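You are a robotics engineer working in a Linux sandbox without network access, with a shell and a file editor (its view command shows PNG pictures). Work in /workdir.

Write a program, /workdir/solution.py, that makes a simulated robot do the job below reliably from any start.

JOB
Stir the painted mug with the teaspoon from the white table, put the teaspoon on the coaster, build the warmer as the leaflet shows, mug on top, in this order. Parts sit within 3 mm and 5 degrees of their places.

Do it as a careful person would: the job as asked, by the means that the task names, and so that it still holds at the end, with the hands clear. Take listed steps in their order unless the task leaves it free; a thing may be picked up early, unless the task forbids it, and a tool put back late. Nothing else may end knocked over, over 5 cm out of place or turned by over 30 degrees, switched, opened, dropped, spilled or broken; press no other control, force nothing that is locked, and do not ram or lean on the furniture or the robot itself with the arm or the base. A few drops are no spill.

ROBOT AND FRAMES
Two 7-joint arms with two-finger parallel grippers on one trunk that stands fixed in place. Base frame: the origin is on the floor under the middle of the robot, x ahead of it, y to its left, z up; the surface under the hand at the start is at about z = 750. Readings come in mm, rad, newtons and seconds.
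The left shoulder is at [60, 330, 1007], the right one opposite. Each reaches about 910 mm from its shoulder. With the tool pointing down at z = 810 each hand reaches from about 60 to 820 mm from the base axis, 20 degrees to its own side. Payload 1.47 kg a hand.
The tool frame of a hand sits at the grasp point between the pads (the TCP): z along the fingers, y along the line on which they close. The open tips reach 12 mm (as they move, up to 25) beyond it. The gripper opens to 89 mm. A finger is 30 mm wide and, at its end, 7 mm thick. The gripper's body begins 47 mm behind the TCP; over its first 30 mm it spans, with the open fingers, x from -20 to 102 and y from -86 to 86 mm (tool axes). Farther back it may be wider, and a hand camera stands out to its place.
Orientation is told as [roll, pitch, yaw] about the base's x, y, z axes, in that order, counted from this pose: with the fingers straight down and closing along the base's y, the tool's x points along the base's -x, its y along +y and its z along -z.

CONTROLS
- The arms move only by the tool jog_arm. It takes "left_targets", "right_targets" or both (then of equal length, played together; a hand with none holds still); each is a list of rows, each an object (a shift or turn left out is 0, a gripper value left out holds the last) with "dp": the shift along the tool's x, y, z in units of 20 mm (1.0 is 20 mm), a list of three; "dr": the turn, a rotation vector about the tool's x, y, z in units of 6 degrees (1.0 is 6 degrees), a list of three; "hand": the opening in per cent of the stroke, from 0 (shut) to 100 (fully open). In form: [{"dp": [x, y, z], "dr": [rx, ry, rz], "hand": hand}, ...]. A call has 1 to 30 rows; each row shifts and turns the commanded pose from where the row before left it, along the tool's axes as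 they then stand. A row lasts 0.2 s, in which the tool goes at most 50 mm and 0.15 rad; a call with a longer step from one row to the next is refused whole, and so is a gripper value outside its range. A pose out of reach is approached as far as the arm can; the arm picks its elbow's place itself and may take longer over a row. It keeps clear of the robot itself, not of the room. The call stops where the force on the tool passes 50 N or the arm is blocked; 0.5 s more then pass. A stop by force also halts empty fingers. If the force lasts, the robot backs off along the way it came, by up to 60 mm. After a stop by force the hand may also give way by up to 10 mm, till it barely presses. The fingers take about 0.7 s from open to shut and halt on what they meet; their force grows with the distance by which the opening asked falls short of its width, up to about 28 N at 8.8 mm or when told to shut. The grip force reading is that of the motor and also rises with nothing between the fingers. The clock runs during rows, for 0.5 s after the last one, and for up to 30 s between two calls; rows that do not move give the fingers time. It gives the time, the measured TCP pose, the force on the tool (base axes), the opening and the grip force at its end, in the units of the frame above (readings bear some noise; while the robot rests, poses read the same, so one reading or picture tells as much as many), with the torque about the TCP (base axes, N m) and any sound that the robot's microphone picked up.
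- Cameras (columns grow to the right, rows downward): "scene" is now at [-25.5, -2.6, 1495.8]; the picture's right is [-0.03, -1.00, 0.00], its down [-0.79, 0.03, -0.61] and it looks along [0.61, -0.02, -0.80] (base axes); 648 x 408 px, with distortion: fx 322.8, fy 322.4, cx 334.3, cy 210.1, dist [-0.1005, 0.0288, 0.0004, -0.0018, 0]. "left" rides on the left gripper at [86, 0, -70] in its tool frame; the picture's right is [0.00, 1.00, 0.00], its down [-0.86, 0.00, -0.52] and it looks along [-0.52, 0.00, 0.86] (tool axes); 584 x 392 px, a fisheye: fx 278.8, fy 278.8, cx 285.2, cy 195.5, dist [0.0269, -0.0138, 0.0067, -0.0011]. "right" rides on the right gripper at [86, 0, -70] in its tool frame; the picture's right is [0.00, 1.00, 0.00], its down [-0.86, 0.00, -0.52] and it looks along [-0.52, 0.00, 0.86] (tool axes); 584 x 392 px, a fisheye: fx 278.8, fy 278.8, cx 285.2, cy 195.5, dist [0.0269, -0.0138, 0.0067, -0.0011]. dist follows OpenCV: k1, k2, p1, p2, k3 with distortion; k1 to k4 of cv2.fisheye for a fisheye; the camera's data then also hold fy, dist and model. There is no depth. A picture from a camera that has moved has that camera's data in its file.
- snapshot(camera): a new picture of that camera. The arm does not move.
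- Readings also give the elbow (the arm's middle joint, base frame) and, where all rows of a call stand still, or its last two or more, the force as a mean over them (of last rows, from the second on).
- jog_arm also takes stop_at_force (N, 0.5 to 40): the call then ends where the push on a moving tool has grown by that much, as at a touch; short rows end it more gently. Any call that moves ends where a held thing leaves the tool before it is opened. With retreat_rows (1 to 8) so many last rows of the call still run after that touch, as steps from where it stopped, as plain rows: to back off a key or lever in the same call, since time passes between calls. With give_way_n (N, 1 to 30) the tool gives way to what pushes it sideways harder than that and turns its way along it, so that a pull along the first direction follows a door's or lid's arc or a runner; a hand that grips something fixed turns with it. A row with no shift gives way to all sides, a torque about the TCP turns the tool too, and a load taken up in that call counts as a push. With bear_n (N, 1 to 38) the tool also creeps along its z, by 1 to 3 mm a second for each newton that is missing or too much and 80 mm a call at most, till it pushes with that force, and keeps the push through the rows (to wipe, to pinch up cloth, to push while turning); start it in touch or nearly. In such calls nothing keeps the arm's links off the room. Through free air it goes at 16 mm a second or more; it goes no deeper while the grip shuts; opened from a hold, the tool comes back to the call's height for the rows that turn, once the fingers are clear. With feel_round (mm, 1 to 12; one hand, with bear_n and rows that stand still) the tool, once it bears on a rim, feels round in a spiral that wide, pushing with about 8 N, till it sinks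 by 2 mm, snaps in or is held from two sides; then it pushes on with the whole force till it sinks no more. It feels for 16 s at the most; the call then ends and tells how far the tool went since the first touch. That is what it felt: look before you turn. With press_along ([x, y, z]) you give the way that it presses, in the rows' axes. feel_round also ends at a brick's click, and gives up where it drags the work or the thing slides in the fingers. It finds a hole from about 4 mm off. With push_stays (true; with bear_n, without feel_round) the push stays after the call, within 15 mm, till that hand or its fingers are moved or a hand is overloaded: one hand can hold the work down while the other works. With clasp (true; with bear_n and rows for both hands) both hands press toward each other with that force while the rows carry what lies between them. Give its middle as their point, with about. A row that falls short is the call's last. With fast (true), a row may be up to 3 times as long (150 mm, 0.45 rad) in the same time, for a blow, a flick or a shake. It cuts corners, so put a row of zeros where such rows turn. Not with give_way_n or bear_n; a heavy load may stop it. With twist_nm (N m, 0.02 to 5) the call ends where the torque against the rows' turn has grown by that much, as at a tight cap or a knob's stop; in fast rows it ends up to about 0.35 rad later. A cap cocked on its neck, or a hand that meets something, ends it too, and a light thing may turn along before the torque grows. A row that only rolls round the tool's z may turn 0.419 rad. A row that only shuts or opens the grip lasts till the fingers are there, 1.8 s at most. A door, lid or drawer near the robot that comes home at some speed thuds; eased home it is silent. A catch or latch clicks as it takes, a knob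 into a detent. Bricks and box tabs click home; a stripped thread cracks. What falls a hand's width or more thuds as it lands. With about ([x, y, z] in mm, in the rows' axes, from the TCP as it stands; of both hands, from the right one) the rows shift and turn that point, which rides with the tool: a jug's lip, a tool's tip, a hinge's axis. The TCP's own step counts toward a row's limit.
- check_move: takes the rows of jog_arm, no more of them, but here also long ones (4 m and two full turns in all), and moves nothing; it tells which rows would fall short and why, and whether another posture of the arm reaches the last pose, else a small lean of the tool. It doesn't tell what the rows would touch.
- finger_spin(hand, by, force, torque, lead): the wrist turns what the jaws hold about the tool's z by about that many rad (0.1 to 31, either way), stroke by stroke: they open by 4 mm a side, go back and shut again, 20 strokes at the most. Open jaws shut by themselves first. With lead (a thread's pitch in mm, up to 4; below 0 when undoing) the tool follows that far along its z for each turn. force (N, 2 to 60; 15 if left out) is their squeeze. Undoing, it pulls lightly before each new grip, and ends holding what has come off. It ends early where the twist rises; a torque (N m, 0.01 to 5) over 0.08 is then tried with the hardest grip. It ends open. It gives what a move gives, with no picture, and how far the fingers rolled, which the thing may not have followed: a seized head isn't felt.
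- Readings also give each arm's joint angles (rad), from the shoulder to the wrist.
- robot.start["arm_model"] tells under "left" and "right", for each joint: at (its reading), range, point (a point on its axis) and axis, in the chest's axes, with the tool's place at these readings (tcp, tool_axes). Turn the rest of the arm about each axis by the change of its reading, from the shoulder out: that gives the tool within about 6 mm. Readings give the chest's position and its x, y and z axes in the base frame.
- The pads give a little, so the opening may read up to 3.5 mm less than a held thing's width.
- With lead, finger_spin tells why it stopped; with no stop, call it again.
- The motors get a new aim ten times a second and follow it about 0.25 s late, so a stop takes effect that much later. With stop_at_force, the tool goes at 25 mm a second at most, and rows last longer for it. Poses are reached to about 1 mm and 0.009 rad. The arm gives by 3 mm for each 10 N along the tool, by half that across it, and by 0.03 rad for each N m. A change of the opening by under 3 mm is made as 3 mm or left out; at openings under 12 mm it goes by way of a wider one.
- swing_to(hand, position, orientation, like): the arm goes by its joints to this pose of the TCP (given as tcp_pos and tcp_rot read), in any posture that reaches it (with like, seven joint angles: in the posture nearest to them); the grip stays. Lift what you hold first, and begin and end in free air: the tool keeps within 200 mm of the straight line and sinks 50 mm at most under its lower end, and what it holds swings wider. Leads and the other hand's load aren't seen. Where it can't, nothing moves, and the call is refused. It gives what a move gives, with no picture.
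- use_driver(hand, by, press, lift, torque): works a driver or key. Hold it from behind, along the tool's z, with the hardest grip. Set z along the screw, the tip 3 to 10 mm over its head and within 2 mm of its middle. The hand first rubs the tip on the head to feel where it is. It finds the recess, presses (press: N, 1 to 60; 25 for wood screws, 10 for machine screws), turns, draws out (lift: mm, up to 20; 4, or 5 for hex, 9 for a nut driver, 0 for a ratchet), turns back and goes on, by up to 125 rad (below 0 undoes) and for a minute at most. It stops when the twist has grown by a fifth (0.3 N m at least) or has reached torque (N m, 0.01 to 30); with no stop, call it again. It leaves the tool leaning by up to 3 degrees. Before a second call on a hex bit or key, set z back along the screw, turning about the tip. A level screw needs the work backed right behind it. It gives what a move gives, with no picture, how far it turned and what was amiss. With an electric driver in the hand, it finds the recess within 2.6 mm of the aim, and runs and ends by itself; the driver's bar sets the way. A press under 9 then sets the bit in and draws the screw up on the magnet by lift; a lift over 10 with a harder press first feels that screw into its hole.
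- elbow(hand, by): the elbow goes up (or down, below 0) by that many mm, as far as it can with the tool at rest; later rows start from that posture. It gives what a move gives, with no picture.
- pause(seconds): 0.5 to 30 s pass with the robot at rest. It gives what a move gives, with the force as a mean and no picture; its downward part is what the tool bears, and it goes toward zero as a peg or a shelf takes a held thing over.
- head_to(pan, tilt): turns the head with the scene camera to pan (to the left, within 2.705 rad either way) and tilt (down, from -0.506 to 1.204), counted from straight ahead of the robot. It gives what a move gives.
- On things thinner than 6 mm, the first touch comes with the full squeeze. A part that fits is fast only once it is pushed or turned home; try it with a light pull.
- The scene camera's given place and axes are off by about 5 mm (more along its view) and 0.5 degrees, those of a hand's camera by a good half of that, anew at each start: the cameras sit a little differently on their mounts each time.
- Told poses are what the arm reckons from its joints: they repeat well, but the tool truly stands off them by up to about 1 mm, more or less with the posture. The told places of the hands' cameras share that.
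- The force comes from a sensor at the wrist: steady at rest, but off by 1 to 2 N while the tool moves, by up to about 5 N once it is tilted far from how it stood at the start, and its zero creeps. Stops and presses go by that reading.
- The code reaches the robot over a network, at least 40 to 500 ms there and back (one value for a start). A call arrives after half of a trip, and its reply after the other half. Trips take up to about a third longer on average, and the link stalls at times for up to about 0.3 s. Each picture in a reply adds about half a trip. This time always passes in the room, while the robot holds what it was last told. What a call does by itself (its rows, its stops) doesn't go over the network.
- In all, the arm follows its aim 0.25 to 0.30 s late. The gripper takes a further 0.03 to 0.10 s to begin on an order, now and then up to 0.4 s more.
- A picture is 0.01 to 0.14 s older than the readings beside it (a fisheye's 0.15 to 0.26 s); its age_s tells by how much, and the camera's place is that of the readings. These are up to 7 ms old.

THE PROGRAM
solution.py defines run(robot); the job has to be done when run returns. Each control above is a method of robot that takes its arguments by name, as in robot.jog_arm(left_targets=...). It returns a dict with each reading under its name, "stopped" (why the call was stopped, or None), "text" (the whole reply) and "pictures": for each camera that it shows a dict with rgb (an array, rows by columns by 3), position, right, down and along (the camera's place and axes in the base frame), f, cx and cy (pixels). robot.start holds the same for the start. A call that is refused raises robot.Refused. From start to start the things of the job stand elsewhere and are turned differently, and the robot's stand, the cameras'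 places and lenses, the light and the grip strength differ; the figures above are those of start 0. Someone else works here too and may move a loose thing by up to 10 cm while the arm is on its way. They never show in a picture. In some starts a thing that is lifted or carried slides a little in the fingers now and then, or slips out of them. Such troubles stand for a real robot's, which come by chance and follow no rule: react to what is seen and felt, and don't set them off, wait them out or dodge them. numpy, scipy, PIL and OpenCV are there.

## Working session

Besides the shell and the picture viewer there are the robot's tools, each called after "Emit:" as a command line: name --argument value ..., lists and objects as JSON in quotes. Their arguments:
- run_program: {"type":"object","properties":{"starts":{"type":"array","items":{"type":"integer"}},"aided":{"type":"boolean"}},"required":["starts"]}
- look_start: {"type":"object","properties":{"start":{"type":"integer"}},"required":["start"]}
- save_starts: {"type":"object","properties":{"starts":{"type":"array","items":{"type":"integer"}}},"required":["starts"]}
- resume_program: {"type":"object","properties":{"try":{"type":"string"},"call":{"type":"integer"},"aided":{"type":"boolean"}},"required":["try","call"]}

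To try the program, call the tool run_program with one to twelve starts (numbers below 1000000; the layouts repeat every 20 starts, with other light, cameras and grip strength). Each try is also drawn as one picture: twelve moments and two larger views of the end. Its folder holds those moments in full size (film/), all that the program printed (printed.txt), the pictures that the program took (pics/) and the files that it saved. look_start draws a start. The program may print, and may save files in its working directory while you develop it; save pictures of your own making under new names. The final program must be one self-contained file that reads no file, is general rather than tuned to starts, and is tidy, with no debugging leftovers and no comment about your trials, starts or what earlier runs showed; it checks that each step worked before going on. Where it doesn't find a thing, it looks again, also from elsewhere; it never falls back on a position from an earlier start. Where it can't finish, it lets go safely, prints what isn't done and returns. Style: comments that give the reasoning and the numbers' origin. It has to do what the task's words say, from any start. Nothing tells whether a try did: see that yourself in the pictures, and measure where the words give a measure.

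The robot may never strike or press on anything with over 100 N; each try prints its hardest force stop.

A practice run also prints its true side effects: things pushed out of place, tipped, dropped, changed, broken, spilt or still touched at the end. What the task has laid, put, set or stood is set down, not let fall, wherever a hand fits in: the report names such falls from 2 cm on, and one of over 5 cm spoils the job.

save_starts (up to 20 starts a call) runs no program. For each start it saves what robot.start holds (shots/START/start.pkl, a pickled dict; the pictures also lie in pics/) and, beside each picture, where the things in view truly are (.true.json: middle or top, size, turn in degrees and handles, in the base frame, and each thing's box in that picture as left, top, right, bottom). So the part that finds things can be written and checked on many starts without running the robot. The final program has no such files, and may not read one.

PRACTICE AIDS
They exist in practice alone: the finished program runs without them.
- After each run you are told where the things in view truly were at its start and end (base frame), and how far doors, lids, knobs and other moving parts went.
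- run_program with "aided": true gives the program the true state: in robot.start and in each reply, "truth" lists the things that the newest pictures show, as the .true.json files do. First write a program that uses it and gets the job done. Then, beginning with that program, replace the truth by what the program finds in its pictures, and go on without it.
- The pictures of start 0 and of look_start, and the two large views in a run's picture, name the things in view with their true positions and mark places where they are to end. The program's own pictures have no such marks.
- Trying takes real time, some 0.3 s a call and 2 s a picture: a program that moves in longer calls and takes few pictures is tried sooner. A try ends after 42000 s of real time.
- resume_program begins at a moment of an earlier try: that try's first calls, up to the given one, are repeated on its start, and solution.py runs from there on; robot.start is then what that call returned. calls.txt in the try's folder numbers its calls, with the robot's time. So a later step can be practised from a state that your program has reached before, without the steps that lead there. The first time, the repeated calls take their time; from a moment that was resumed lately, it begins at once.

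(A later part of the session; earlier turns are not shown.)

```bash
cd /workdir && cat src/3_vision*
```

```text
# -------------------------------------------------------------------- seeing

class Sight:
    """What a hand's camera can see with the tool at some pose."""

    def __init__(self, arm, tool):
        self.arm, self.tool, self.lens = arm, tool, arm.lens
        self.told = tool @ arm.camera
        self.screens = [Thing('hand', tool, solids=fingers(arm.width) + knuckles(arm.width))]
        self.load = arm.load
        if arm.load is not None:
            self.screens.append(Thing(arm.load.kind, tool @ arm.load.local))

    @property
    def pose(self):
        return self.told @ self.arm.mount_error

    def project(self, points):
        """Pixels (column, row) of points, by OpenCV's fisheye model."""
        own, lens = carry(inv(self.pose), points), self.lens
        off_axis = np.hypot(own[..., 0], own[..., 1]) + 1e-9
        theta = np.minimum(np.arctan2(off_axis, own[..., 2]), 1.5)
        radius = theta * np.polyval([*lens['dist'][::-1], 1], theta ** 2)
        return own[..., :2] * (radius / off_axis)[..., None] * (lens['f'], lens['fy']) + (lens['cx'], lens['cy'])

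    def sees(self, points, things=(), owner=None):
        """Which points are in the picture (it is black from 61 degrees off the
        axis on), and not behind the hand, its load or the things."""
        eye, pixels = self.pose[:3, 3], self.project(points)
        seen = ((pixels > 3) & (pixels + 4 < self.lens['rgb'].shape[1::-1])).all(1)
        seen &= angle(points - eye, self.pose[:3, 2]) < 59
        screens = self.screens[:1] if owner is self.load else self.screens
        for thing in screens + [thing for thing in things if thing not in (owner, self.load)]:
            seen &= ~thing.hides(points, eye, 1.0)
        return seen

    def edges(self, thing, things=()):
        """The visible points of a thing's edges, with their ways out, their colour
        weights (0 for either contrast), and the share of all points they make."""
        eye = carry(inv(thing.pose), self.pose[:3, 3])
        parts = [edge(eye) for edge, _ in thing.edges]
        own, out = (np.vstack(column) for column in zip(*parts))
        weights = np.repeat([contrast or (0, 0, 0) for _, contrast in thing.edges], [len(p) for p, _ in parts], axis=0)
        points = carry(thing.pose, own)
        seen = self.sees(points, things, thing)
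        return points[seen], out[seen] @ thing.pose[:3, :3].T, weights[seen], seen.mean()

    def share(self, thing, things):
        return self.edges(thing, things)[3]


class View(Sight):
    """A picture. Its colours are told as parts of the white table's colour, which
    takes out the light and the camera's colour cast."""

    def __init__(self, arm, picture):
        super().__init__(arm, arm.pose)
        self.told = camera_pose(picture)
        rgb = cv2.GaussianBlur(picture['rgb'].astype(np.float32), (0, 0), 0.7)
        few = rgb[::4, ::4].reshape(-1, 3)
        low, high = np.percentile(few[:, 1], [55, 85])      # the table fills most of a picture
        self.rgb = rgb / np.median(few[(few[:, 1] >= low) & (few[:, 1] <= high)], axis=0)

    def colours(self, pixels):
        return cv2.remap(self.rgb, pixels.astype(np.float32), None, cv2.INTER_CUBIC, borderMode=cv2.BORDER_REPLICATE)

    def evidence(self, thing, things, offsets):
        """For each visible edge point: its place, its way out in pixels per mm, and
        how strong an edge of the right kind lies at each offset along that way."""
        points, out, weights, _ = self.edges(thing, things)
        if not len(points):
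            return points, out, np.zeros((0, len(offsets)))
        size = norm(points - self.pose[:3, 3], axis=1)[:, None] / self.lens['f']
        pixels = self.project(points[:, None] + offsets[:, None] * (size * out)[:, None])
        colours, along = self.colours(pixels), unit(pixels[:, -1:] - pixels[:, :1])[..., ::-1] * (1, -1)
        light = ndimage.maximum_filter1d(colours.mean(2), 15, axis=1) + 0.2

        def contrast(change):
            any_way = np.maximum(abs(change @ DARK), abs(change @ WARM) * 0.8)
            return np.where(weights.any(1, keepdims=True), -dot(change, weights[:, None]), any_way)

        askew = abs(contrast(self.colours(pixels + along) - self.colours(pixels - along))) / 2
        strength = (contrast(np.gradient(colours, offsets, axis=1)) - askew) / light
        return points, out / size, np.maximum(strength, 0) / FAINT_EDGE


FAINT_EDGE = 0.02       # change of brightness per pixel; about twice what grain makes


def camera_pose(picture):
    axes = np.transpose([picture['right'], picture['down'], picture['along']])
    return frame(picture['position'], Rotation.from_matrix(axes).as_matrix())


def fit(thing, views, things, spread, pivot=None):
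    """Move a thing until its edges lie on those in the pictures.

    `spread` tells how far off it may be along and about the axes of `pivot` (by
    default its own frame). Returns how well the edges are borne out, 0 to 1."""
    start, spread = thing.pose, np.array(spread, float)
    pivot = start if pivot is None else pivot
    moved = np.zeros(6)     # in units of the spread
    for first in (True, False, False):
        offsets = np.arange(-40, 40.1, 1.0) if first else np.arange(-6, 6.1, 0.5)
        points, out, strength = map(np.vstack, zip(*(view.evidence(thing, things, offsets) for view in views)))
        if len(points) < 12:
            return 0.0
        out = out @ pivot[:3, :3]
        lever = np.hstack([out, np.radians(np.cross(carry(inv(pivot), points), out))]) * spread
        step = np.zeros(6)
        if first:
            # Many moves are tried at once, lest the nearest edge is taken for the right one.
            trials = np.random.default_rng(0).normal(size=(1500, 6)) * np.linspace(0, 1.6, 1500)[:, None]
            near = ndimage.gaussian_filter1d(ndimage.maximum_filter1d(strength / (1 + strength), 3), 1)
            at = np.clip(np.rint(trials @ lever.T + 40).astype(int), 0, 80)
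            step = trials[np.argmax(near[np.arange(len(near)), at].mean(1) - 0.003 * dot(trials, trials))]
        for blur in np.linspace(2.5 if first else 1.5, 1, 8):
            now = lever @ step
            pull = strength ** 3 * np.exp(-0.5 * ((offsets - now[:, None]) / blur) ** 2) + 1e-12
            miss = pull @ offsets / pull.sum(1) - now
            trust = pull.max(1) / (1 + pull.max(1)) / (1 + (miss / blur) ** 4)
            weighted = 0.2 * lever.T * trust    # neighbouring points err alike
            step = step + np.linalg.solve(weighted @ lever + np.eye(6), weighted @ miss - moved - step)
        moved += step
        change = moved * spread
        thing.pose = pivot @ frame(change[:3]) @ turn(change[3:], 1) @ inv(pivot) @ start
    return trust.mean()


def ramp(value, low, high):
    return np.clip((value - low) / (high - low), 0, 1)


def warmth(rgb):
    return np.log((rgb[..., 0] + 0.03) / (rgb[..., 2] + 0.03))


# How much each pixel looks like a material, 0 to 1. Against the table, wood and
# cork have a warmth of about 0.7, wax of 0.12 and the mug's rim of -0.7.

def wood(rgb):
    return ramp(warmth(rgb), 0.15, 0.4)


def wax(rgb):
    return ramp(warmth(rgb), 0.02, 0.1) * ramp(warmth(rgb), 0.35, 0.22) * ramp(rgb[..., 1], 0.5, 0.65)


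def blue(rgb):
    return ramp(warmth(rgb), -0.05, -0.35)


def dark(rgb):
    return ramp(rgb[..., 0], 0.7, 0.5) * (1 - wood(rgb) / 2)


def black(rgb):
    return ramp(rgb[..., 0], 0.5, 0.3) * (1 - wood(rgb))


def steel(rgb):
    """Polished steel mirrors the room, so it is lighter or darker than what it lies on."""
    grey = np.clip(120 * rgb[..., 1], 0, 255).astype(np.uint8)
    ground = cv2.medianBlur(grey, 41).astype(np.float32) + 1
    return np.maximum(ramp(abs(grey / ground - 1), 0.04, 0.2), dark(rgb))


# How each kind is searched for: the spot and the material that stand out; the turns
# that give different footprints, and those that only its edges tell apart; how far
# off a first guess may be; the least score of a true fit; and how it lies.
Look = collections.namedtuple('Look', 'spot material turns twins spread least lying', defaults=[np.eye(4)])
LOOKS = {
    'base': Look(14 * Z, wood, range(-42, 48, 6), [0], (3, 3, 1, 0, 0, 4), 0.55),
    'coaster': Look(4 * Z, wood, [0], [0], (3, 3, 1, 0, 0, 0), 0.7),
    'board': Look(10 * Z, dark, range(0, 180, 5), [0, 180], (3, 3, 1, 0, 0, 3), 0.5),
    'grate': Look(PLATE * Z, black, range(0, 90, 6), [0, 90], (3, 3, 3, 3, 3, 3), 0.45),
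    'mug': Look(102 * Z, blue, [0], range(0, 360, 15), (3, 3, 1, 0, 0, 5), 0.38),
    'tea light': Look(21 * Z, wax, [0], [0], (3, 3, 3, 10, 10, 0), 0.6),
    'teaspoon': Look(7 * Z, steel, range(0, 360, 4), [0, 180], (3, 3, 1, 0, 1, 4), 0.45),
    'leg': Look(50 * Z, None, [], [], (1.5, 1.5, 0.7, 0.3, 0.3, 0), 0.45),
    'tipped leg': Look(31 * Z, None, [], [], (4, 2, 2, 0, 3, 3), 0.45, turn(Y, 90)),
    'tipped teaspoon': Look(-45 * X + 2 * Z, None, [], [], (3, 3, 3, 6, 6, 10), 0.45, turn(Y, 90)),
}
CELL = 2.0


def grid(rows, columns):
    return np.moveaxis(np.mgrid[:rows, :columns, :1], 0, -1)[:, :, 0]


def top_view(views, screens, below, look, low, high):
    """The material's likeness between two corners, at its height over the table and
    the things `below`, as a mean of all views that see a spot; near views count most."""
    counts = np.ceil(np.subtract(high, low) / (5 * CELL)).astype(int)
    spots = np.append(low, TABLE) + 5 * CELL * (grid(*counts) + (0.4, 0.4, 0))
    spots[..., 2] = ground(spots, below) + look.spot[2]

    def finer(coarse):
        return cv2.resize(coarse.astype(np.float32), None, fx=5, fy=5)

    total, weights = 0.0, 1e-4
    for view in views:
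        seen = finer(view.sees(spots.reshape(-1, 3), screens).reshape(counts)) > 0.99
        weight = seen * finer((300 / norm(spots - view.pose[:3, 3], axis=2)) ** 4)
        total += weight * cv2.remap(look.material(view.rgb), finer(view.project(spots)), None, cv2.INTER_LINEAR)
        weights += weight
    return total / weights


def likely_poses(thing, views, things, low, high):
    """The few places where a top view best matches the thing's footprint: a list of (likelihood, pose)."""
    look, others = LOOKS[thing.kind], [other for other in things if other is not thing]
    below = others if thing.kind in HANDLING else []    # only what is carried comes onto other things
    top = top_view(views, [other for other in others if other.kind == 'mug'], below, look, low, high)
    size = int((norm(thing.skin[:, :2], axis=1).max() + 24) / CELL)
    spots = CELL * (grid(2 * size + 1, 2 * size + 1) - (size, size, 0))
    matches, fringes = [], []
    for degrees in look.turns:
        if thing.kind == 'mug':
            outside = abs(norm(spots, axis=2) - 39.5) - 1.5     # only its rim is blue
        else:
            outside = Thing(thing.kind, turn(Z, degrees)).distance(spots + 2.5 * Z)
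        matches.append(sum(cv2.filter2D(image, -1, part / part.sum(), borderType=cv2.BORDER_CONSTANT)
                           for image, part in ((top, outside < 0), (1 - top, abs(outside - 6.5) < 3.5))) - 1)
        fringes.append(np.argwhere(abs(outside - 20) < 2) - size)
    best, which = np.max(matches, axis=0), np.argmax(matches, axis=0)
    peaks = np.argwhere((best == ndimage.maximum_filter(best, 21)) & (best > max(0.2, 0.6 * best.max())))
    found = []
    for i, j in peaks:
        # A thing ends at its footprint; a shadow or an edge that looks like it runs on.
        runs_on = ndimage.map_coordinates(top, (fringes[which[i, j]] + (i, j)).T, order=0, cval=1).max()
        found.append((best[i, j] - runs_on / 2,
                      shift(*(low + CELL * np.array([i, j])), TABLE) @ turn(Z, look.turns[which[i, j]])))
    found = [(likelihood, at_rest(thing, pose, below)) for likelihood, pose in sorted(found, key=lambda one: -one[0])[:4]]
    return [(likelihood, pose @ turn(Z, twin)) for likelihood, pose in found for twin in look.twins]


def likely_legs(thing, views, things, low, high):
    return []


def measure(thing, views, things, known=True):
    """Fit a thing. One picture tells its height and tilt badly, so these stay close to what is known."""
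    look = LOOKS[thing.state]
    spread = np.minimum(look.spread, (3, 3, 1, 2, 2, 5)) if known else look.spread
    return fit(thing, views, things, spread, thing.pose @ frame(look.spot, look.lying[:3, :3].T))


def locate(thing, views, things, guesses=()):
    """Fit a thing where it was and from each guess (likelihood, pose); keep the best, if any is good."""
    was, found = thing.pose, []
    for likelihood, guess in [(0.0 if thing.lost else 1.0, was), *guesses]:
        thing.pose = guess
        score, look = measure(thing, views, things, guess is was), LOOKS[thing.state]
        fellows = [other for other in things if other.kind == thing.kind and other is not thing]
        if score > look.least and all(other.distance(carry(thing.pose, look.spot)) > 3 for other in fellows):
            # Hidden edges count as much as wrong ones, which score about 0.25.
            seen = max(view.share(thing, things) for view in views)
            found.append(((score - 0.25) * seen + likelihood / 2, thing.pose))
    thing.pose = max(found, key=lambda pair: pair[0])[1] if found else was
    return bool(found)


def fit_load(view, spread, slide=0.0):
    """Fit the thing in the hand. Its spread is told along and about the level way
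    ahead, the line on which the fingers close, and the vertical."""
    thing, was = view.load, view.load.pose
    thing.pose = raised(was, -slide)
    score = fit(thing, [view], [], spread, frame(view.tool[:3, 3]) @ turn(Z, heading_of(view.tool)))
    fitted, thing.pose = thing.pose, was
    return score, fitted


def check_grip(view):
    """See whether the load has slid in the fingers, which it does downwards. The spoon and
    the tea light show that too badly, and are out of the fingers before it matters."""
    if view.load is not None and view.load.kind not in ('teaspoon', 'tea light'):
        fits = [fit_load(view, (0.4, 0.3, 0.7, 0.6, 0.8, 0.2), slide) for slide in [0, -3, *range(3, 24, 2)]]
        score, pose = max(fits, key=lambda pair: pair[0])
        if score > max(fits[0][0] + 0.08, 0.5):
            view.load.pose = pose


def is_even(view, mug):
    """Whether the drink has one colour. The patch of powder is warmer than the rest by 0.5
    at first and by 0.07 when it is nearly gone; grain makes 0.02."""
    spots = carry(mug.pose, np.vstack([radius * spokes(3 * radius) for radius in range(1, 28, 2)]) + DRINK_LEVEL * Z)
    seen = view.sees(spots, [mug])
    shades = warmth(view.colours(view.project(spots)[None])[0])[seen]
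    return seen.mean() > 0.5 and np.percentile(shades, 98) - np.median(shades) < 0.045
```

```bash
cd /workdir && cat src/4_arm* src/5_plan*
```

```text
# ---------------------------------------------------------------------- arms

FINGERS_DOWN = np.diag([-1.0, 1.0, -1.0])   # the tool's axes at roll = pitch = yaw = 0
WRIST = 247.0                               # behind the TCP
PROHIBITIVE = 100.0

# How a kind of thing is handled: the opening to come with and the one to ask for;
# the range in which the opening reads while it is held; how deep it goes into its
# seat; how far above the seat it may be let go; and the push that seats it.
Handling = collections.namedtuple('Handling', 'wide shut least most depth loose push')
HANDLING = {
    'teaspoon': Handling(28, 0, 1.0, 13, 0, 14, 3),
    'tea light': Handling(52, 31, 34, 41, 14, 11.5, 4),     # half the full squeeze, for its thin cup
    'leg': Handling(25, 0, 9, 15, 14, 6, 8),
    'grate': Handling(18, 0, 1.2, 6, 8, 4, 4),
    'mug': Handling(STROKE, 0, 72, 85, 0, 12, 4),
}


def over(value, easy, limit):
    """A cost that is 0 up to `easy`, 1 at `limit`, and prohibitive past it."""
    part = np.maximum((value - easy) / (limit - easy), 0)
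    return part ** 2 + PROHIBITIVE * (part > 1) * part


class Arm:
    """One arm. Rows count from the commanded pose, so that is kept here."""

    def __init__(self, robot, side):
        self.robot, self.side, self.reply = robot, side, robot.start
        self.command = self.pose
        self.load = None
        self.balked = []        # poses that it failed to reach
        self.lens = robot.start['pictures'][side]
        self.camera, self.mount_error = inv(self.pose) @ camera_pose(self.lens), np.eye(4)
        self.out = 1 if side == 'left' else -1
        self.shoulder = np.array([60.0, 330.0 * self.out, 1007.0])
        # Far enough to the side for the other arm to have the whole table.
        self.rest = shift(330, 640 * self.out, 1080) @ aim(20 * self.out, 0)

    def call(self, control, **arguments):
        try:
            return getattr(self.robot, control)(**arguments)
        except self.robot.Refused as refusal:
            raise Trouble(f'{control} was refused: {refusal}') from refusal

    def read(self, name):
        return np.array(self.reply[f'{self.side}_{name}'], float)

    @property
    def pose(self):
        return frame(self.read('tcp_pos'), Rotation.from_euler('xyz', self.read('tcp_rot')).as_matrix() @ FINGERS_DOWN)

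    @property
    def width(self):
        return float(self.read('width'))

    @property
    def holds_drink(self):
        return self.load is not None and self.load.kind == 'mug'

    @property
    def bulk(self):
        """Points on the hand and its load, in the tool's frame."""
        load = [] if self.load is None else [carry(self.load.local, self.load.skin)]
        return np.vstack([finger_points(round(self.width)), body_points(round(self.width))] + load)

    def posture(self, poses):
        """The wrist's place and a cost for each pose, with the elbow up.

        From arm_model: upper arm 297.7, forearm 351.2 with its axis 12.7 deg
        below that line; the wrist lies 76 off the tool's axis.
        Costly are a stretched or folded arm, the last joint's stop (175
        deg), a wrist near the trunk, and a straight wrist, near which joints
        5 and 7 wind up."""
        along = poses[:, :3, 2]
        flange = poses[:, :3, 3] - WRIST * along - self.shoulder
        forearm = unit(flange * (1, 1, 0))
        for _ in range(6):
            outward = unit(forearm - dot(forearm, along)[:, None] * along)
            wrist = flange - 76 * outward
            span = norm(wrist, axis=1)
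            level = unit(wrist * (1, 1, 0))
            bend = np.arccos(np.clip((span ** 2 + 351.2 ** 2 - 297.7 ** 2) / (2 * 351.2 * span), -1, 1))
            slope = (np.arcsin(wrist[:, 2] / span) - bend - np.radians(12.7))[:, None]
            forearm = np.cos(slope) * level + np.sin(slope) * Z
        joint5 = angle(np.cross(forearm, along), np.cross(Z, level))
        joint6 = angle(forearm, along)
        joint7 = angle(outward, poses[:, :3, 0])
        cost = over(joint6, 135, 160) + 3 * (over(span, 570, 640) + over(-span, -330, -240) + over(joint5, 70, 125)
                                             + over(-joint6, -35, -15) + over(joint7, 135, 167)
                                             + over(-wrist[:, 0], -200, -110))
        for pose in self.balked:
            cost += 30 * np.exp(-(unlikeness(poses, pose) / 100) ** 2)
        return wrist + self.shoulder, cost

    def rows(self, poses, **more):
        steps = [inv(before) @ after for before, after in zip([self.command] + poses, poses)]
        return {f'{self.side}_targets': [
            {'dp': (step[:3, 3] / 20).tolist(),
             'dr': (Rotation.from_matrix(step[:3, :3]).as_rotvec(degrees=True) / 6).tolist(), **more} for step in steps]}

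    def can_follow(self, poses):
        every = max(3, len(poses) // 25 + 1)
        with contextlib.suppress(Trouble):
            return 'fall short' not in self.call('check_move', **self.rows(poses[::-every][::-1]))['text']
        return False

    def is_at(self, pose):
        distance, turned = gap(pose, self.pose)     # the arm gives by 0.3 mm for each newton
        return distance < 2.5 + 0.4 * norm(self.read('contact_force')) and turned < 2

    def jog(self, poses, touch=None, **more):
        """One call of jog_arm. Tells whether it ended at a touch."""
        start, options = self.command, {} if touch is None else {'stop_at_force': touch}
        self.reply = self.call('jog_arm', **self.rows(poses, **more), **options)
        self.command, stopped = poses[-1], self.reply['stopped']
        if stopped:
            # The command now lies on the way, as far along as the tool got.
            way = np.array([pose for a, b in zip([start] + poses, poses) for pose in [a] + line(a, b, 0.2, 0.2)])
            nearest = way[unlikeness(way, self.pose).argmin()]
            self.command = nearest if self.is_at(nearest) else self.pose
        self.check_load()
        if stopped and touch is None:
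            raise Trouble(f'the {self.side} arm was stopped: {stopped}')
        return bool(stopped)

    def follow(self, poses, touch=None, again=True):
        """Go through the poses; with `touch`, only until the force has grown by
        that much. Tells whether it ended at such a touch."""
        for first in range(0, len(poses), 30):
            part = poses[first:first + 30]
            if self.jog(part, touch):
                return True
            if not self.is_at(part[-1]):
                self.jog(part[-1:] * 4)     # it may merely lag
            if not self.is_at(part[-1]):
                self.command = self.pose    # as the robot does when it falls short
                if not again:
                    self.balked.append(poses[-1])
                    raise Trouble(f'the {self.side} arm fell short')
                # An elbow that has drifted aside runs joints into their stops.
                self.reply = self.call('elbow', hand=self.side, by=300)
                rest = poses[first + unlikeness(np.array(part), self.command).argmin():]
                return self.follow(line(self.command, rest[0], 10, 4) + rest, touch, False)
        return False

    def move(self, pose, step=10.0, touch=None, wait=0):
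        return self.follow(line(self.command, pose, step) + [pose] * wait, touch)

    def approach(self, pose, touch):
        """Go to a pose by the readings, since the command drifts from them by a mm or two."""
        for _ in range(3):
            self.command = self.pose
            if gap(pose, self.pose)[0] > 0.5 and self.move(pose, 5, touch, wait=1):
                return True
        self.command = self.pose
        return False

    def rise(self, height, **how):
        return self.move(raised(self.command, height), **how)

    def set_opening(self, opening):
        self.jog([self.command], hand=100 * min(opening, STROKE) / STROKE)

    def swing(self, pose):
        """Go by the joints; if it can, into the posture that `posture` reckons with."""
        target = {'hand': self.side, 'position': pose[:3, 3].tolist(),
                  'orientation': Rotation.from_matrix(pose[:3, :3] @ FINGERS_DOWN).as_euler('xyz').tolist()}
        towards = -self.out * np.radians(bearing(pose[:3, 3] - self.shoulder))
        try:
            self.reply = self.call('swing_to', like=[towards, 0, 0, 1.9, 0, 1.2, 0], **target)
        except Trouble:
            self.reply = self.call('swing_to', **target)
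        self.command = pose if self.is_at(pose) else self.pose
        self.check_load()

    def check_load(self):
        """Shut jaws that have closed further have lost what they held."""
        if self.load is not None and self.width < HANDLING[self.load.kind].least:
            thing, self.load = self.load, None
            thing.ride_on(None)
            thing.lost = True
            raise Trouble(f'the {thing.kind} slipped out of the fingers')

    def let_go(self, support=None):
        if self.load is not None:
            self.load.ride_on(support)
        self.load = None
        self.set_opening(self.width + 14)

    def look(self):
        return View(self, self.call('snapshot', camera=self.side)['pictures'][self.side])

    def calibrate(self, views):
        """Find how the camera sits on its mount, from where it sees the open fingers."""
        hand = Thing('hand', np.eye(4), solids=fingers(STROKE))
        hand.edges = [(finger_edges(self.width), DARK)]
        views = [copy.copy(view) for view in views]
        for view in views:      # as if the tool stood at the origin
            view.told, view.screens = self.camera, []
        fit(hand, views, [], (2, 2, 4, 0, 0, 0.2), self.camera)
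        self.mount_error = inv(self.camera) @ inv(hand.pose) @ views[0].pose


# ------------------------------------------------------------------ planning

HEADINGS = range(0, 360, 15)


def pinch(x, y, floor, heading, tilt, width):
    """A grip on something low: the tips' lowest corner stays at `floor`, and the
    part of the pads that reaches deepest comes over (x, y)."""
    tip = tip_reach(width)
    tool = aim(heading, tilt)
    pad = carry(tool, (-np.clip(tilt / 2.5, -11, 11), 0, tip - 3))
    lowest = carry(tool, [(-15, 0, tip), (15, 0, tip)])[:, 2].min()
    return shift(x - pad[0], y - pad[1], floor - lowest) @ tool


def grips_for(thing):
    """Ways to hold a thing: (the tool's pose in the thing's frame, a cost).
    Leaning the hand adds up to 150 mm of reach, but upright is preferred."""
    leans = [(tilt, (tilt / 40) ** 2) for tilt in (0, 12, 24, 36, 48)]
    if thing.kind == 'teaspoon':
        # By the handle's edges. Its end lies too flat for the pads, which stop short
        # of the tips; from 38 mm behind the middle on it is 4 to 9 mm off the table.
        return [(pinch(-23 - min(tilt, 24) / 4, 0, 0.5, heading, tilt * way, 8), cost)
                for heading, way in ((0, 1), (180, -1)) for tilt, cost in leans]
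    if thing.kind == 'tea light':
        # By its upper part, which stands out of the pocket when it is let go.
        return [(pinch(0, 0, 7, heading, tilt, 38), cost) for heading in HEADINGS for tilt, cost in leans]
    if thing.kind == 'grate':
        return [(pinch(0, y, PLATE + 1.5, heading, tilt, 3), cost)
                for y in (53.5, -53.5) for heading in (0, 180) for tilt, cost in leans]
    if thing.kind == 'mug':
        # Across the body, above the drink's weight, and clear of the handle.
        return [(shift(z=MUG_RIM - 22) @ aim(heading, tilt), cost + abs(wrap(heading)) / 180)
                for heading in HEADINGS if abs(abs(wrap(heading)) - 90) >= 45 for tilt, cost in leans[:4]]
    # At the steepest lean the camera is right over a leg and can't see its foot.
    return [(shift(z=47) @ aim(heading, tilt) @ shift(z=-8), cost + 3 * (tilt > 40))
            for heading in HEADINGS for tilt, cost in leans]


def headroom(poses, points):
    return carry(poses, points)[..., 2].min(-1) - TABLE


class Goal:
    """Where a thing may be brought: poses in the frame of a support. The hand
    and its load are meant to come near the things named for them."""

    def __init__(self, support, seats, near_hand=(), near_load=()):
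        self.support, self.seats = support, np.array(seats)
        self.near_hand, self.near_load = list(near_hand), list(near_hand) + list(near_load) + [support]


class Room:
    """What the hands have to keep clear of, and the poses and moves that do so."""

    def __init__(self, things, arms):
        self.things, self.arms = things, arms
        self.area = ConvexHull([(x, y) for x in (-100, 300) for y in (-780, 780)])

    def claim(self, thing):
        """Widen the work area, which spans from the robot to the job's things."""
        self.area = ConvexHull(np.vstack([self.area.points[self.area.vertices], carry(thing.pose, thing.skin)[:, :2]]))

    def surroundings(self, poses, points):
        """Clearance from what stands round the work area. The jars and the leaflet
        (265 high, leaning back) are taken as one steep bank all round it."""
        spots, fence = carry(poses, points), self.area.equations
        outside, height = (spots[..., :2] @ fence[:, :2].T + fence[:, 2]).max(-1), spots[..., 2] - TABLE
        return np.maximum(12 + height / 4 - outside, height - 275).min(-1)

    def clearance(self, poses, points, skip=()):
        spots = carry(poses, points)
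        return np.min([thing.distance(spots).min(-1) for thing in self.things
                       if thing not in skip and not isinstance(thing.parent, Arm)], axis=0)

    def cost(self, arm, poses, opening, skip):
        """How awkward it is to come down to each pose from above."""
        wrists, cost = arm.posture(poses)
        cost = np.maximum(cost, arm.posture(raised(poses, 90))[1])
        able = cost < PROHIBITIVE
        if able.any():
            poses, body = poses[able], body_points(opening)
            joints = np.array([frame(wrist) for wrist in wrists[able]])
            room = np.minimum.reduce([self.clearance(poses, body, skip), self.surroundings(poses, body),
                                      self.clearance(joints, [(0, 0, 0)]) - 60,
                                      headroom(poses, body)])
            cost[able] += 6 * over(-room, -28, -3)
            cost[able] += 6 * over(-self.clearance(poses, finger_points(opening), skip), -10, -0.5)
        return cost

    def goal_costs(self, arm, thing, grips, goal):
        """The cost of each grip (rows) with each of the goal's seats (columns)."""
        poses = goal.support.pose @ goal.seats
        tools = (poses[None] @ grips[:, None]).reshape(-1, 4, 4)
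        _, first, same = np.unique(tools.reshape(-1, 16).round(2) + 0.0, axis=0, return_index=True, return_inverse=True)
        cost = self.cost(arm, tools[first], HANDLING[thing.kind].wide, [thing] + goal.near_hand)[same.ravel()]
        room = self.clearance(poses, thing.skin, [thing] + goal.near_load)
        return cost.reshape(len(grips), -1) + np.clip(1 - room / 25, 0, 2) ** 2

    def plan(self, thing, goals):
        """The best arm and grip to take a thing and bring it to all goals."""
        grips, liking = map(np.array, zip(*grips_for(thing)))
        costs = np.array([liking + self.cost(arm, thing.pose @ grips, HANDLING[thing.kind].wide, [thing])
                          + sum(self.goal_costs(arm, thing, grips, goal).min(1) for goal in goals) for arm in self.arms])
        if costs.min() > PROHIBITIVE:
            raise Trouble(f'no hand has the reach and the room for the {thing.kind}')
        arm, grip = np.unravel_index(costs.argmin(), costs.shape)
        return self.arms[arm], grips[grip]

    def best_seat(self, arm, goal):
        return goal.seats[self.goal_costs(arm, arm.load, inv(arm.load.local)[None], goal).argmin()]

    def vantage(self, arm, thing, near, views):
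        """A pose with a free, close view of a thing: in easy reach, little out of
        the way to the pose `near`, and away from where `views` were taken."""
        if arm.holds_drink:
            axes = [turn(Z, heading) @ frame(axes=near[:3, :3]) for heading in HEADINGS]
        else:
            axes = [aim(heading_of(near) + heading, tilt) for heading in HEADINGS for tilt in (0, 12, 24, 36, 48)]
        # Just over the fingers' tips, the camera looks along (-0.28, 0, 0.96) of the tool.
        aims = [arm.camera[:3, 3] + distance * np.array(ray) for distance in (190, 240, 300)
                for ray in ((-0.28, 0, 0.96), (0, 0, 1), (-0.28, 0.4, 0.87), (-0.28, -0.4, 0.87))[:4 if arm.load else 2]]
        spot = carry(thing.pose, LOOKS[thing.state].spot)
        poses = np.array([frame(spot) @ tool @ frame(-point) for tool in axes for point in aims])
        cost = arm.posture(poses)[1] + unlikeness(poses, near) / 60
        for view in views:
            cost += 10 * np.exp(-(unlikeness(poses @ arm.camera, view.pose) / 150) ** 2)
        cost += 3 * over(-self.clearance(poses, arm.bulk), -45, -20) + over(-self.surroundings(poses, arm.bulk), -20, 0)
        cost += over(-headroom(poses, arm.bulk), -45, -25)

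        def worth(index):
            sight = Sight(arm, poses[index])
            return 8 * sight.share(thing, self.things) + 4 * sight.sees(spot + 15 * spokes(8)).mean() - cost[index]
        return poses[max(cost.argsort()[:40], key=worth)]

    def routes(self, arm, end):
        """Ways to `end` that rise just as far as needed, cross over and come down: directly
        or by an easy pose in front of the shoulder; with the TCP or, which stretches the
        arm less, with the wrist going straight; and turning either way round."""
        start, bulk = arm.command, arm.bulk
        step, spin = (12, 4) if arm.holds_drink else (30, 7.5) if arm.load is None else (25, 7)
        outward = unit((start[:3, 3] + end[:3, 3] - 2 * arm.shoulder) * (1, 1, 0))
        easy = aim(bearing(outward), 90 - angle(start[:3, 0], Z) if arm.holds_drink else 0)
        easy[:3, 3] = (arm.shoulder + 490 * outward + WRIST * easy[:3, 2]) * (1, 1, 0) + Z * max(start[2, 3], end[2, 3])
        for stops, (back, pace) in itertools.product(([start, end], [start, easy, end]), ((0, 1), (WRIST, 0.6))):
            for long_ways in itertools.product([False, True], repeat=len(stops) - 1):
                for height in np.arange(TABLE + 25, TABLE + 300, 15):
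                    high = [at_least(stop, bulk, height) @ shift(z=-back) for stop in stops]
                    across = np.array(high[:1] + [pose for a, b, long_way in zip(high, high[1:], long_ways) for pose
                                                  in line(a, b, pace * step, pace * spin, long_way)]) @ shift(z=back)
                    if (self.surroundings(across, bulk).min() > 0 and self.clearance(across, bulk).min() > 20
                            and headroom(across, bulk).min() > 20):
                        yield line(start, across[0], step) + list(across[1:]) + line(across[-1], end, step / 2)
                        break

    def travel(self, arm, end):
        """Go to a pose in free air, with the other arm out of the way."""
        if end is not arm.rest:
            for other in self.arms:
                if other is not arm:
                    self.travel(other, other.rest)
        if arm.is_at(end):
            return
        awkward = []
        for way in self.routes(arm, end):
            cost = arm.posture(np.array(way))[1].max() + len(way) / 30
            if cost > 5:
                awkward.append((cost, way))
            elif arm.can_follow(way):
                arm.follow(way + [end])
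                return
        for _, way in sorted(awkward, key=lambda route: route[0]):
            if arm.can_follow(way):
                arm.follow(way + [end])
                return
        arm.balked.append(end)
        if arm.holds_drink:
            raise Trouble('there is no level way for the mug')
        # swing_to may sink by 50 mm and swings wide, so it is done high up.
        arm.move(at_least(arm.command, arm.bulk, TABLE + 260), 25)
        arm.swing(at_least(end, arm.bulk, TABLE + 260))
        arm.move(end, 20, wait=1)

    def withdraw(self, arm):
        """Raise an empty hand until it has the room to open fully, and open it."""
        poses, wide = np.array([raised(arm.command, up) for up in range(20, 200, 10)]), finger_points(STROKE)
        arm.move(poses[np.argmax(self.clearance(poses, np.vstack([arm.bulk, wide, body_points(STROKE)])) > 15)])
        arm.set_opening(STROKE)
```

```bash
cd /workdir && cat src/6_job*
```

```text
# ----------------------------------------------------------------------- job

# Places, headings and tilts from which the left hand's camera sees the table, for a
# first and a second round; the right hand's are their mirror images.
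SURVEYS = [[(450, 330, 1080, -25, 40), (450, 0, 1080, -20, 40), (600, 150, 1020, -80, 25)],
           [(450, 480, 1060, 10, 30), (330, 150, 1060, -40, 10), (560, 60, 1060, -10, 35)]]
WHOLE_TABLE = np.array([220, -700]), np.array([900, 600])

# The bowl, 28 mm wide, then keeps 5 mm from the mug's wall. The powder's lumps are
# gone after about 25 turns and the colour is even after 40.
STIR_RADIUS, STIR_TURNS = 18.0, 45

# A leg finds its socket from 1 mm off, which is about how well the hand can aim.
# Shifts for one try after another; the aim is least sure along the camera's view.
PECKS = [(0, 0), (0, 0), (-1.2, 0), (1.2, 0), (0, 1.2), (0, -1.2), (-1.5, 1.2), (1.5, -1.2), (-1.5, -1.2), (1.5, 1.2),
         (-2.6, 0), (2.6, 0)]


def has_moved(thing, was):
    distance, turned = gap(was, thing.pose)
    return distance > 6 or turned > 8


class Job:
    def __init__(self, robot):
        self.arms = [Arm(robot, 'left'), Arm(robot, 'right')]
        self.on_table = [Thing(kind) for kind in ('mug', 'base', 'coaster', 'board', 'tea light', 'teaspoon')]
        self.mug, self.base, self.coaster, self.board, self.light, self.spoon = self.on_table
        self.legs = [Thing('leg', shift(x, y, BOARD_TOP), self.board) for x, y in RACK_HOLES]
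        self.grate = Thing('grate', shift(45, 0, RAIL_TOP), self.board)
        self.things = self.on_table + self.legs + [self.grate]
        self.room = Room(self.things, self.arms)
        # The spoon stirs with its bowl just under the surface and the fingers over the rim.
        self.dip = Goal(self.mug, [shift(z=DRINK_LEVEL - 18) @ turn(Z, heading) @ turn(Y, 90 - lean) @ frame(-BOWL)
                                   for heading in HEADINGS for lean in (0, 10)])
        # It is longer than the coaster is wide: 6 mm back, its bowl rests well inside the edge.
        self.lay = Goal(self.coaster, [turn(Z, heading) @ shift(-6, 0, COASTER_TOP) for heading in HEADINGS],
                        [self.coaster])
        self.turns = 0
        self.taken_at = None    # where the hand took what it holds
        self.doubted = None     # the last place from which a thing seemed to have gone

    # -- finding

    def guesses(self, thing, views, corners):
        """Where a loose thing may be: a list of (likelihood, pose)."""
        if thing.kind == 'leg':
            holes = [self.board.pose @ shift(*hole, BOARD_TOP) for hole in RACK_HOLES]
            holes += [self.base.pose @ shift(*socket, BASE_FLOOR) for socket in SOCKETS]
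            return [(0.5, hole) for hole in holes] + likely_legs(thing, views, self.things, *corners) if thing.lost else []
        guesses = likely_poses(thing, views, self.things, *corners)
        if thing is self.spoon and thing.lost:      # in the mug, leaning on the rim
            guesses += [(0.5, self.mug.pose @ turn(Z, heading) @ shift(36, 0, MUG_RIM) @ turn(Y, 90 + lean) @ shift(along, 0, -2))
                        for heading in range(0, 360, 10) for lean, along in ((20, 34), (32, 44))]
        return guesses

    def find(self, thing, views, corners=None):
        """Update a thing's pose from the views. A part is looked for at its seat, a loose
        thing also between two corners, or as far round as someone may have moved it."""
        guesses = []
        if thing.parent is None:
            guesses = self.guesses(thing, views, corners or (thing.place[:2] - 220, thing.place[:2] + 220))
        else:
            self.find(thing.parent, views)
        found = locate(thing, views, self.things, guesses)
        if found:
            thing.lost = False
            self.room.claim(thing)
        return found

    def survey(self, missing, views=()):
        """Look over the whole table with both hands."""
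        views = list(views)
        for stations in SURVEYS:
            for arm in self.arms:
                for x, y, z, heading, tilt in stations:
                    self.room.travel(arm, shift(x, y * arm.out, z) @ aim(heading * arm.out, tilt))
                    views.append(arm.look())
                arm.calibrate(views[-len(stations):])
            missing = [thing for thing in missing if not self.find(thing, views, WHOLE_TABLE)]
            if not missing:
                return
        raise Trouble(f'the {missing[0].kind} is nowhere to be seen')

    def inspect(self, arm, thing, near, least=1):
        """Measure a thing from close by, in at least so many views; if it isn't seen, look from elsewhere."""
        views = []
        while len(views) < least + 2:
            self.room.travel(arm, self.room.vantage(arm, thing, near, views))
            views.append(arm.look())
            check_grip(views[-1])
            if len(views) >= least and self.find(thing, views):
                return views
        if arm.load is not None:
            raise Trouble(f'the {thing.kind} is not where it was')
        thing.ride_on(None)
        thing.lost = True
        if not self.find(thing, views):
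            self.survey([thing], views)
        return views

    def last_look(self, arm, thing, views):
        """Just before the hand goes down: the thing must still be there. So close a view
        may be poor, so it isn't held twice against a place that a good view confirms."""
        view, was = arm.look(), thing.pose
        check_grip(view)
        if view.share(thing, self.things) > 0.12:
            if locate(thing, [view], self.things) and not has_moved(thing, was):
                measure(thing, views + [view], self.things)
            else:
                thing.pose = was
                if self.doubted is None or has_moved(thing, self.doubted):
                    self.doubted = was
                    raise Trouble(f'the {thing.kind} seems to have been moved')
        return view

    # -- handling

    def take(self, thing, goals):
        """Pick a thing up so that it can go to all goals. Returns the arm that holds it."""
        if isinstance(thing.parent, Arm):
            return thing.parent
        if thing.lost:      # it takes several views to tell how high and which way it has come to lie
            thing.pose = at_rest(thing, thing.pose, self.things)
            arm = min(self.arms, key=lambda arm: gap(arm.pose, thing.pose)[0])
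            self.inspect(arm, thing, arm.command, 3)
        how = HANDLING[thing.kind]
        for _ in range(3):
            (arm, grip), was = self.room.plan(thing, goals), thing.pose
            views = self.inspect(arm, thing, was @ grip)
            if not has_moved(thing, was):
                break
        arm.set_opening(how.wide)
        top = carry(thing.pose, thing.skin)[:, 2].max()
        self.room.travel(arm, at_least(thing.pose @ grip, finger_points(how.wide), top + 8))
        self.last_look(arm, thing, views)
        tool = thing.pose @ grip
        arm.approach(at_least(tool, finger_points(how.wide), top + 4), 4)
        if thing.state == 'teaspoon':
            # The handle is too low to be aimed at; the tips feel for the table beside it.
            if not arm.move(raised(tool, 4), 4, touch=3):
                arm.move(raised(tool, -5), 1, touch=3)
            arm.rise(0.3)
        else:
            arm.move(tool, 5, touch=4, wait=1)
        if gap(arm.pose, tool)[0] > 6:
            raise Trouble(f'the fingers met something on their way to the {thing.kind}')
        held = inv(arm.pose) @ thing.pose @ grip
        arm.set_opening(how.shut)
        if not how.least < arm.width < how.most:
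            raise Trouble(f'the fingers missed the {thing.kind}')
        # The pads centre and align it; only its offset along them remains.
        arm.load, thing.parent, thing.local = thing, arm, frame(held[:3, 3] * (1, 0, 1)) @ inv(grip)
        self.taken_at = arm.command
        arm.rise(22, step=5)
        return arm

    def bring(self, arm, goal, height):
        """Carry the load to that height over the best of a goal's seats, which is returned."""
        def tool():
            return goal.support.pose @ self.room.best_seat(arm, goal) @ inv(arm.load.local)

        views = self.inspect(arm, goal.support, tool())
        self.room.travel(arm, raised(tool(), height))
        return self.room.best_seat(arm, goal), views

    def put(self, arm, goal):
        """Lower the load into a seat, and let go only once it has gone down."""
        thing, how = arm.load, HANDLING[arm.load.kind]
        seat, views = self.bring(arm, goal, how.depth + 25)
        for peck in PECKS:
            # With the load and its seat measured in one picture, the camera's errors cancel.
            score, seen = fit_load(self.last_look(arm, goal.support, views), (1.2, 0.4, 0.3, 1, 2, 0))
            if score < 0.55 or thing is self.spoon:
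                seen = thing.pose
            views = []      # a try may nudge the support
            tool = goal.support.pose @ seat @ inv(seen) @ arm.pose
            tool = frame(carry(turn(Z, heading_of(tool)), (*peck, 0))) @ tool
            end = raised(tool, -3)
            if thing.kind == 'tea light':   # the fingers can't follow it into the pocket
                end = at_least(end, finger_points(arm.width), goal.support.place[2] + BASE_TOP + 1.5)
            if not arm.approach(raised(tool, how.depth + 3), how.push):
                arm.move(end, 1.5, touch=how.push)
            if how.loose <= arm.pose[2, 3] - tool[2, 3] < how.depth - 2:    # it has entered, but rubs
                arm.move(end, 1.5, touch=2 * how.push)
            short = arm.pose[2, 3] - tool[2, 3]
            if short < how.loose:
                arm.let_go(goal.support)
                thing.local = seat
                self.room.withdraw(arm)
                return seat
            if how.depth:       # it stands on the seat's rim, which tells its height in the fingers
                thing.pose = raised(thing.pose, how.depth - short)
            arm.rise(5 + max(0, how.depth - short), step=5, wait=1)
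        raise Trouble(f'the {thing.kind} does not go down into its place')

    def place(self, thing, goal, leeway):
        """Put a thing in its place, and see that it sits there within `leeway` (mm, degrees)."""
        arm = self.take(thing, [goal])
        seat = self.put(arm, goal)
        self.inspect(arm, thing, arm.command, 2)
        if np.greater(gap(goal.support.pose @ seat, thing.pose), leeway).any():
            raise Trouble(f'the {thing.kind} does not sit right')

    # -- the steps

    def stir(self):
        arm = self.take(self.spoon, [self.dip, self.lay])
        while self.turns < 2 * STIR_TURNS:
            seat, views = self.bring(arm, self.dip, 95)     # the spoon's tip is then 25 mm over the rim
            self.last_look(arm, self.mug, views)
            tool = self.mug.pose @ seat @ inv(self.spoon.local)
            arm.move(raised(tool, 90))
            if arm.move(tool, 5, touch=4):
                raise Trouble('the teaspoon met something on its way into the mug')
            circle = [frame(STIR_RADIUS * spoke) @ tool for spoke in spokes(6)]
            for _ in range(max(STIR_TURNS - self.turns, 15) // 5):
                arm.jog(circle * 5)
                self.turns += 5
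            arm.move(tool, wait=2)
            arm.rise(50, wait=10)       # out of the drink but still in the mug, to drip off
            if is_even(self.inspect(arm, self.mug, arm.command)[-1], self.mug):
                return
        print(f'The drink does not look even, though it has had {self.turns} turns.')

    def steps(self):
        def any_turn(x, y):
            return [shift(x, y, BASE_FLOOR) @ turn(Z, heading) for heading in HEADINGS]

        yield lambda: self.survey(self.on_table)
        yield self.stir
        yield lambda: self.place(self.spoon, self.lay, (12, 180))
        yield lambda: self.place(self.light, Goal(self.base, any_turn(0, 0), [self.base]), (5, 12))
        # Near legs go to far sockets first, so that the others are not in the hand's way.
        shoulder = min((arm.shoulder for arm in self.arms), key=lambda at: norm(self.base.place + self.legs[0].place - 2 * at))
        legs = sorted(self.legs, key=lambda leg: norm(leg.place - shoulder))
        sockets = sorted(SOCKETS, key=lambda socket: -norm(carry(self.base.pose, (*socket, 0)) - shoulder))
        for leg, socket in zip(legs, sockets):
            yield functools.partial(self.place, leg, Goal(self.base, any_turn(*socket)), (4, 6))
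        on_pins = [shift(z=BASE_FLOOR + LEG_SHOULDER) @ turn(Z, heading) for heading in (0, 90, 180, 270)]
        yield lambda: self.place(self.grate, Goal(self.base, on_pins, [], self.legs), (3.5, 4))
        on_grate = [shift(z=PLATE) @ turn(Z, heading) for heading in (0, 180)]
        yield lambda: self.place(self.mug, Goal(self.grate, on_grate, [], self.legs), (2.5, 4))

    def persist(self, step):
        """Do a step; after a trouble, draw back and go at it again."""
        for tries_left in reversed(range(5)):
            try:
                return step()
            except Trouble as trouble:
                if not tries_left:
                    raise
                print(f'{trouble}; trying again')
            for arm in self.arms:
                if arm.load is None and arm.width < STROKE - 3:
                    arm.let_go()
                    self.room.withdraw(arm)

    def clear_hands(self):
        """Set down what is still held, if possible where it came from, and draw back."""
        for arm in self.arms:
            if arm.load is not None:
                with contextlib.suppress(Trouble):
                    self.room.travel(arm, raised(self.taken_at, 30))
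                with contextlib.suppress(Trouble):
                    arm.rise(-headroom(arm.command, arm.bulk) - 3, step=3, touch=4)
            with contextlib.suppress(Trouble):
                if arm.width < STROKE - 3:
                    arm.let_go()
                    self.room.withdraw(arm)
                self.room.travel(arm, arm.rest)


def run(robot):
    job = Job(robot)
    to_do = ['finding the things', 'stirring', 'the teaspoon on the coaster', 'the tea light',
             'leg 1', 'leg 2', 'leg 3', 'leg 4', 'the grate', 'the mug on top']
    try:
        for step in job.steps():
            job.persist(step)
            del to_do[0]
    except Trouble as trouble:
        print(f'Stopped: {trouble}. Not done: {", ".join(to_do)}.')
    finally:
        job.clear_hands()
```

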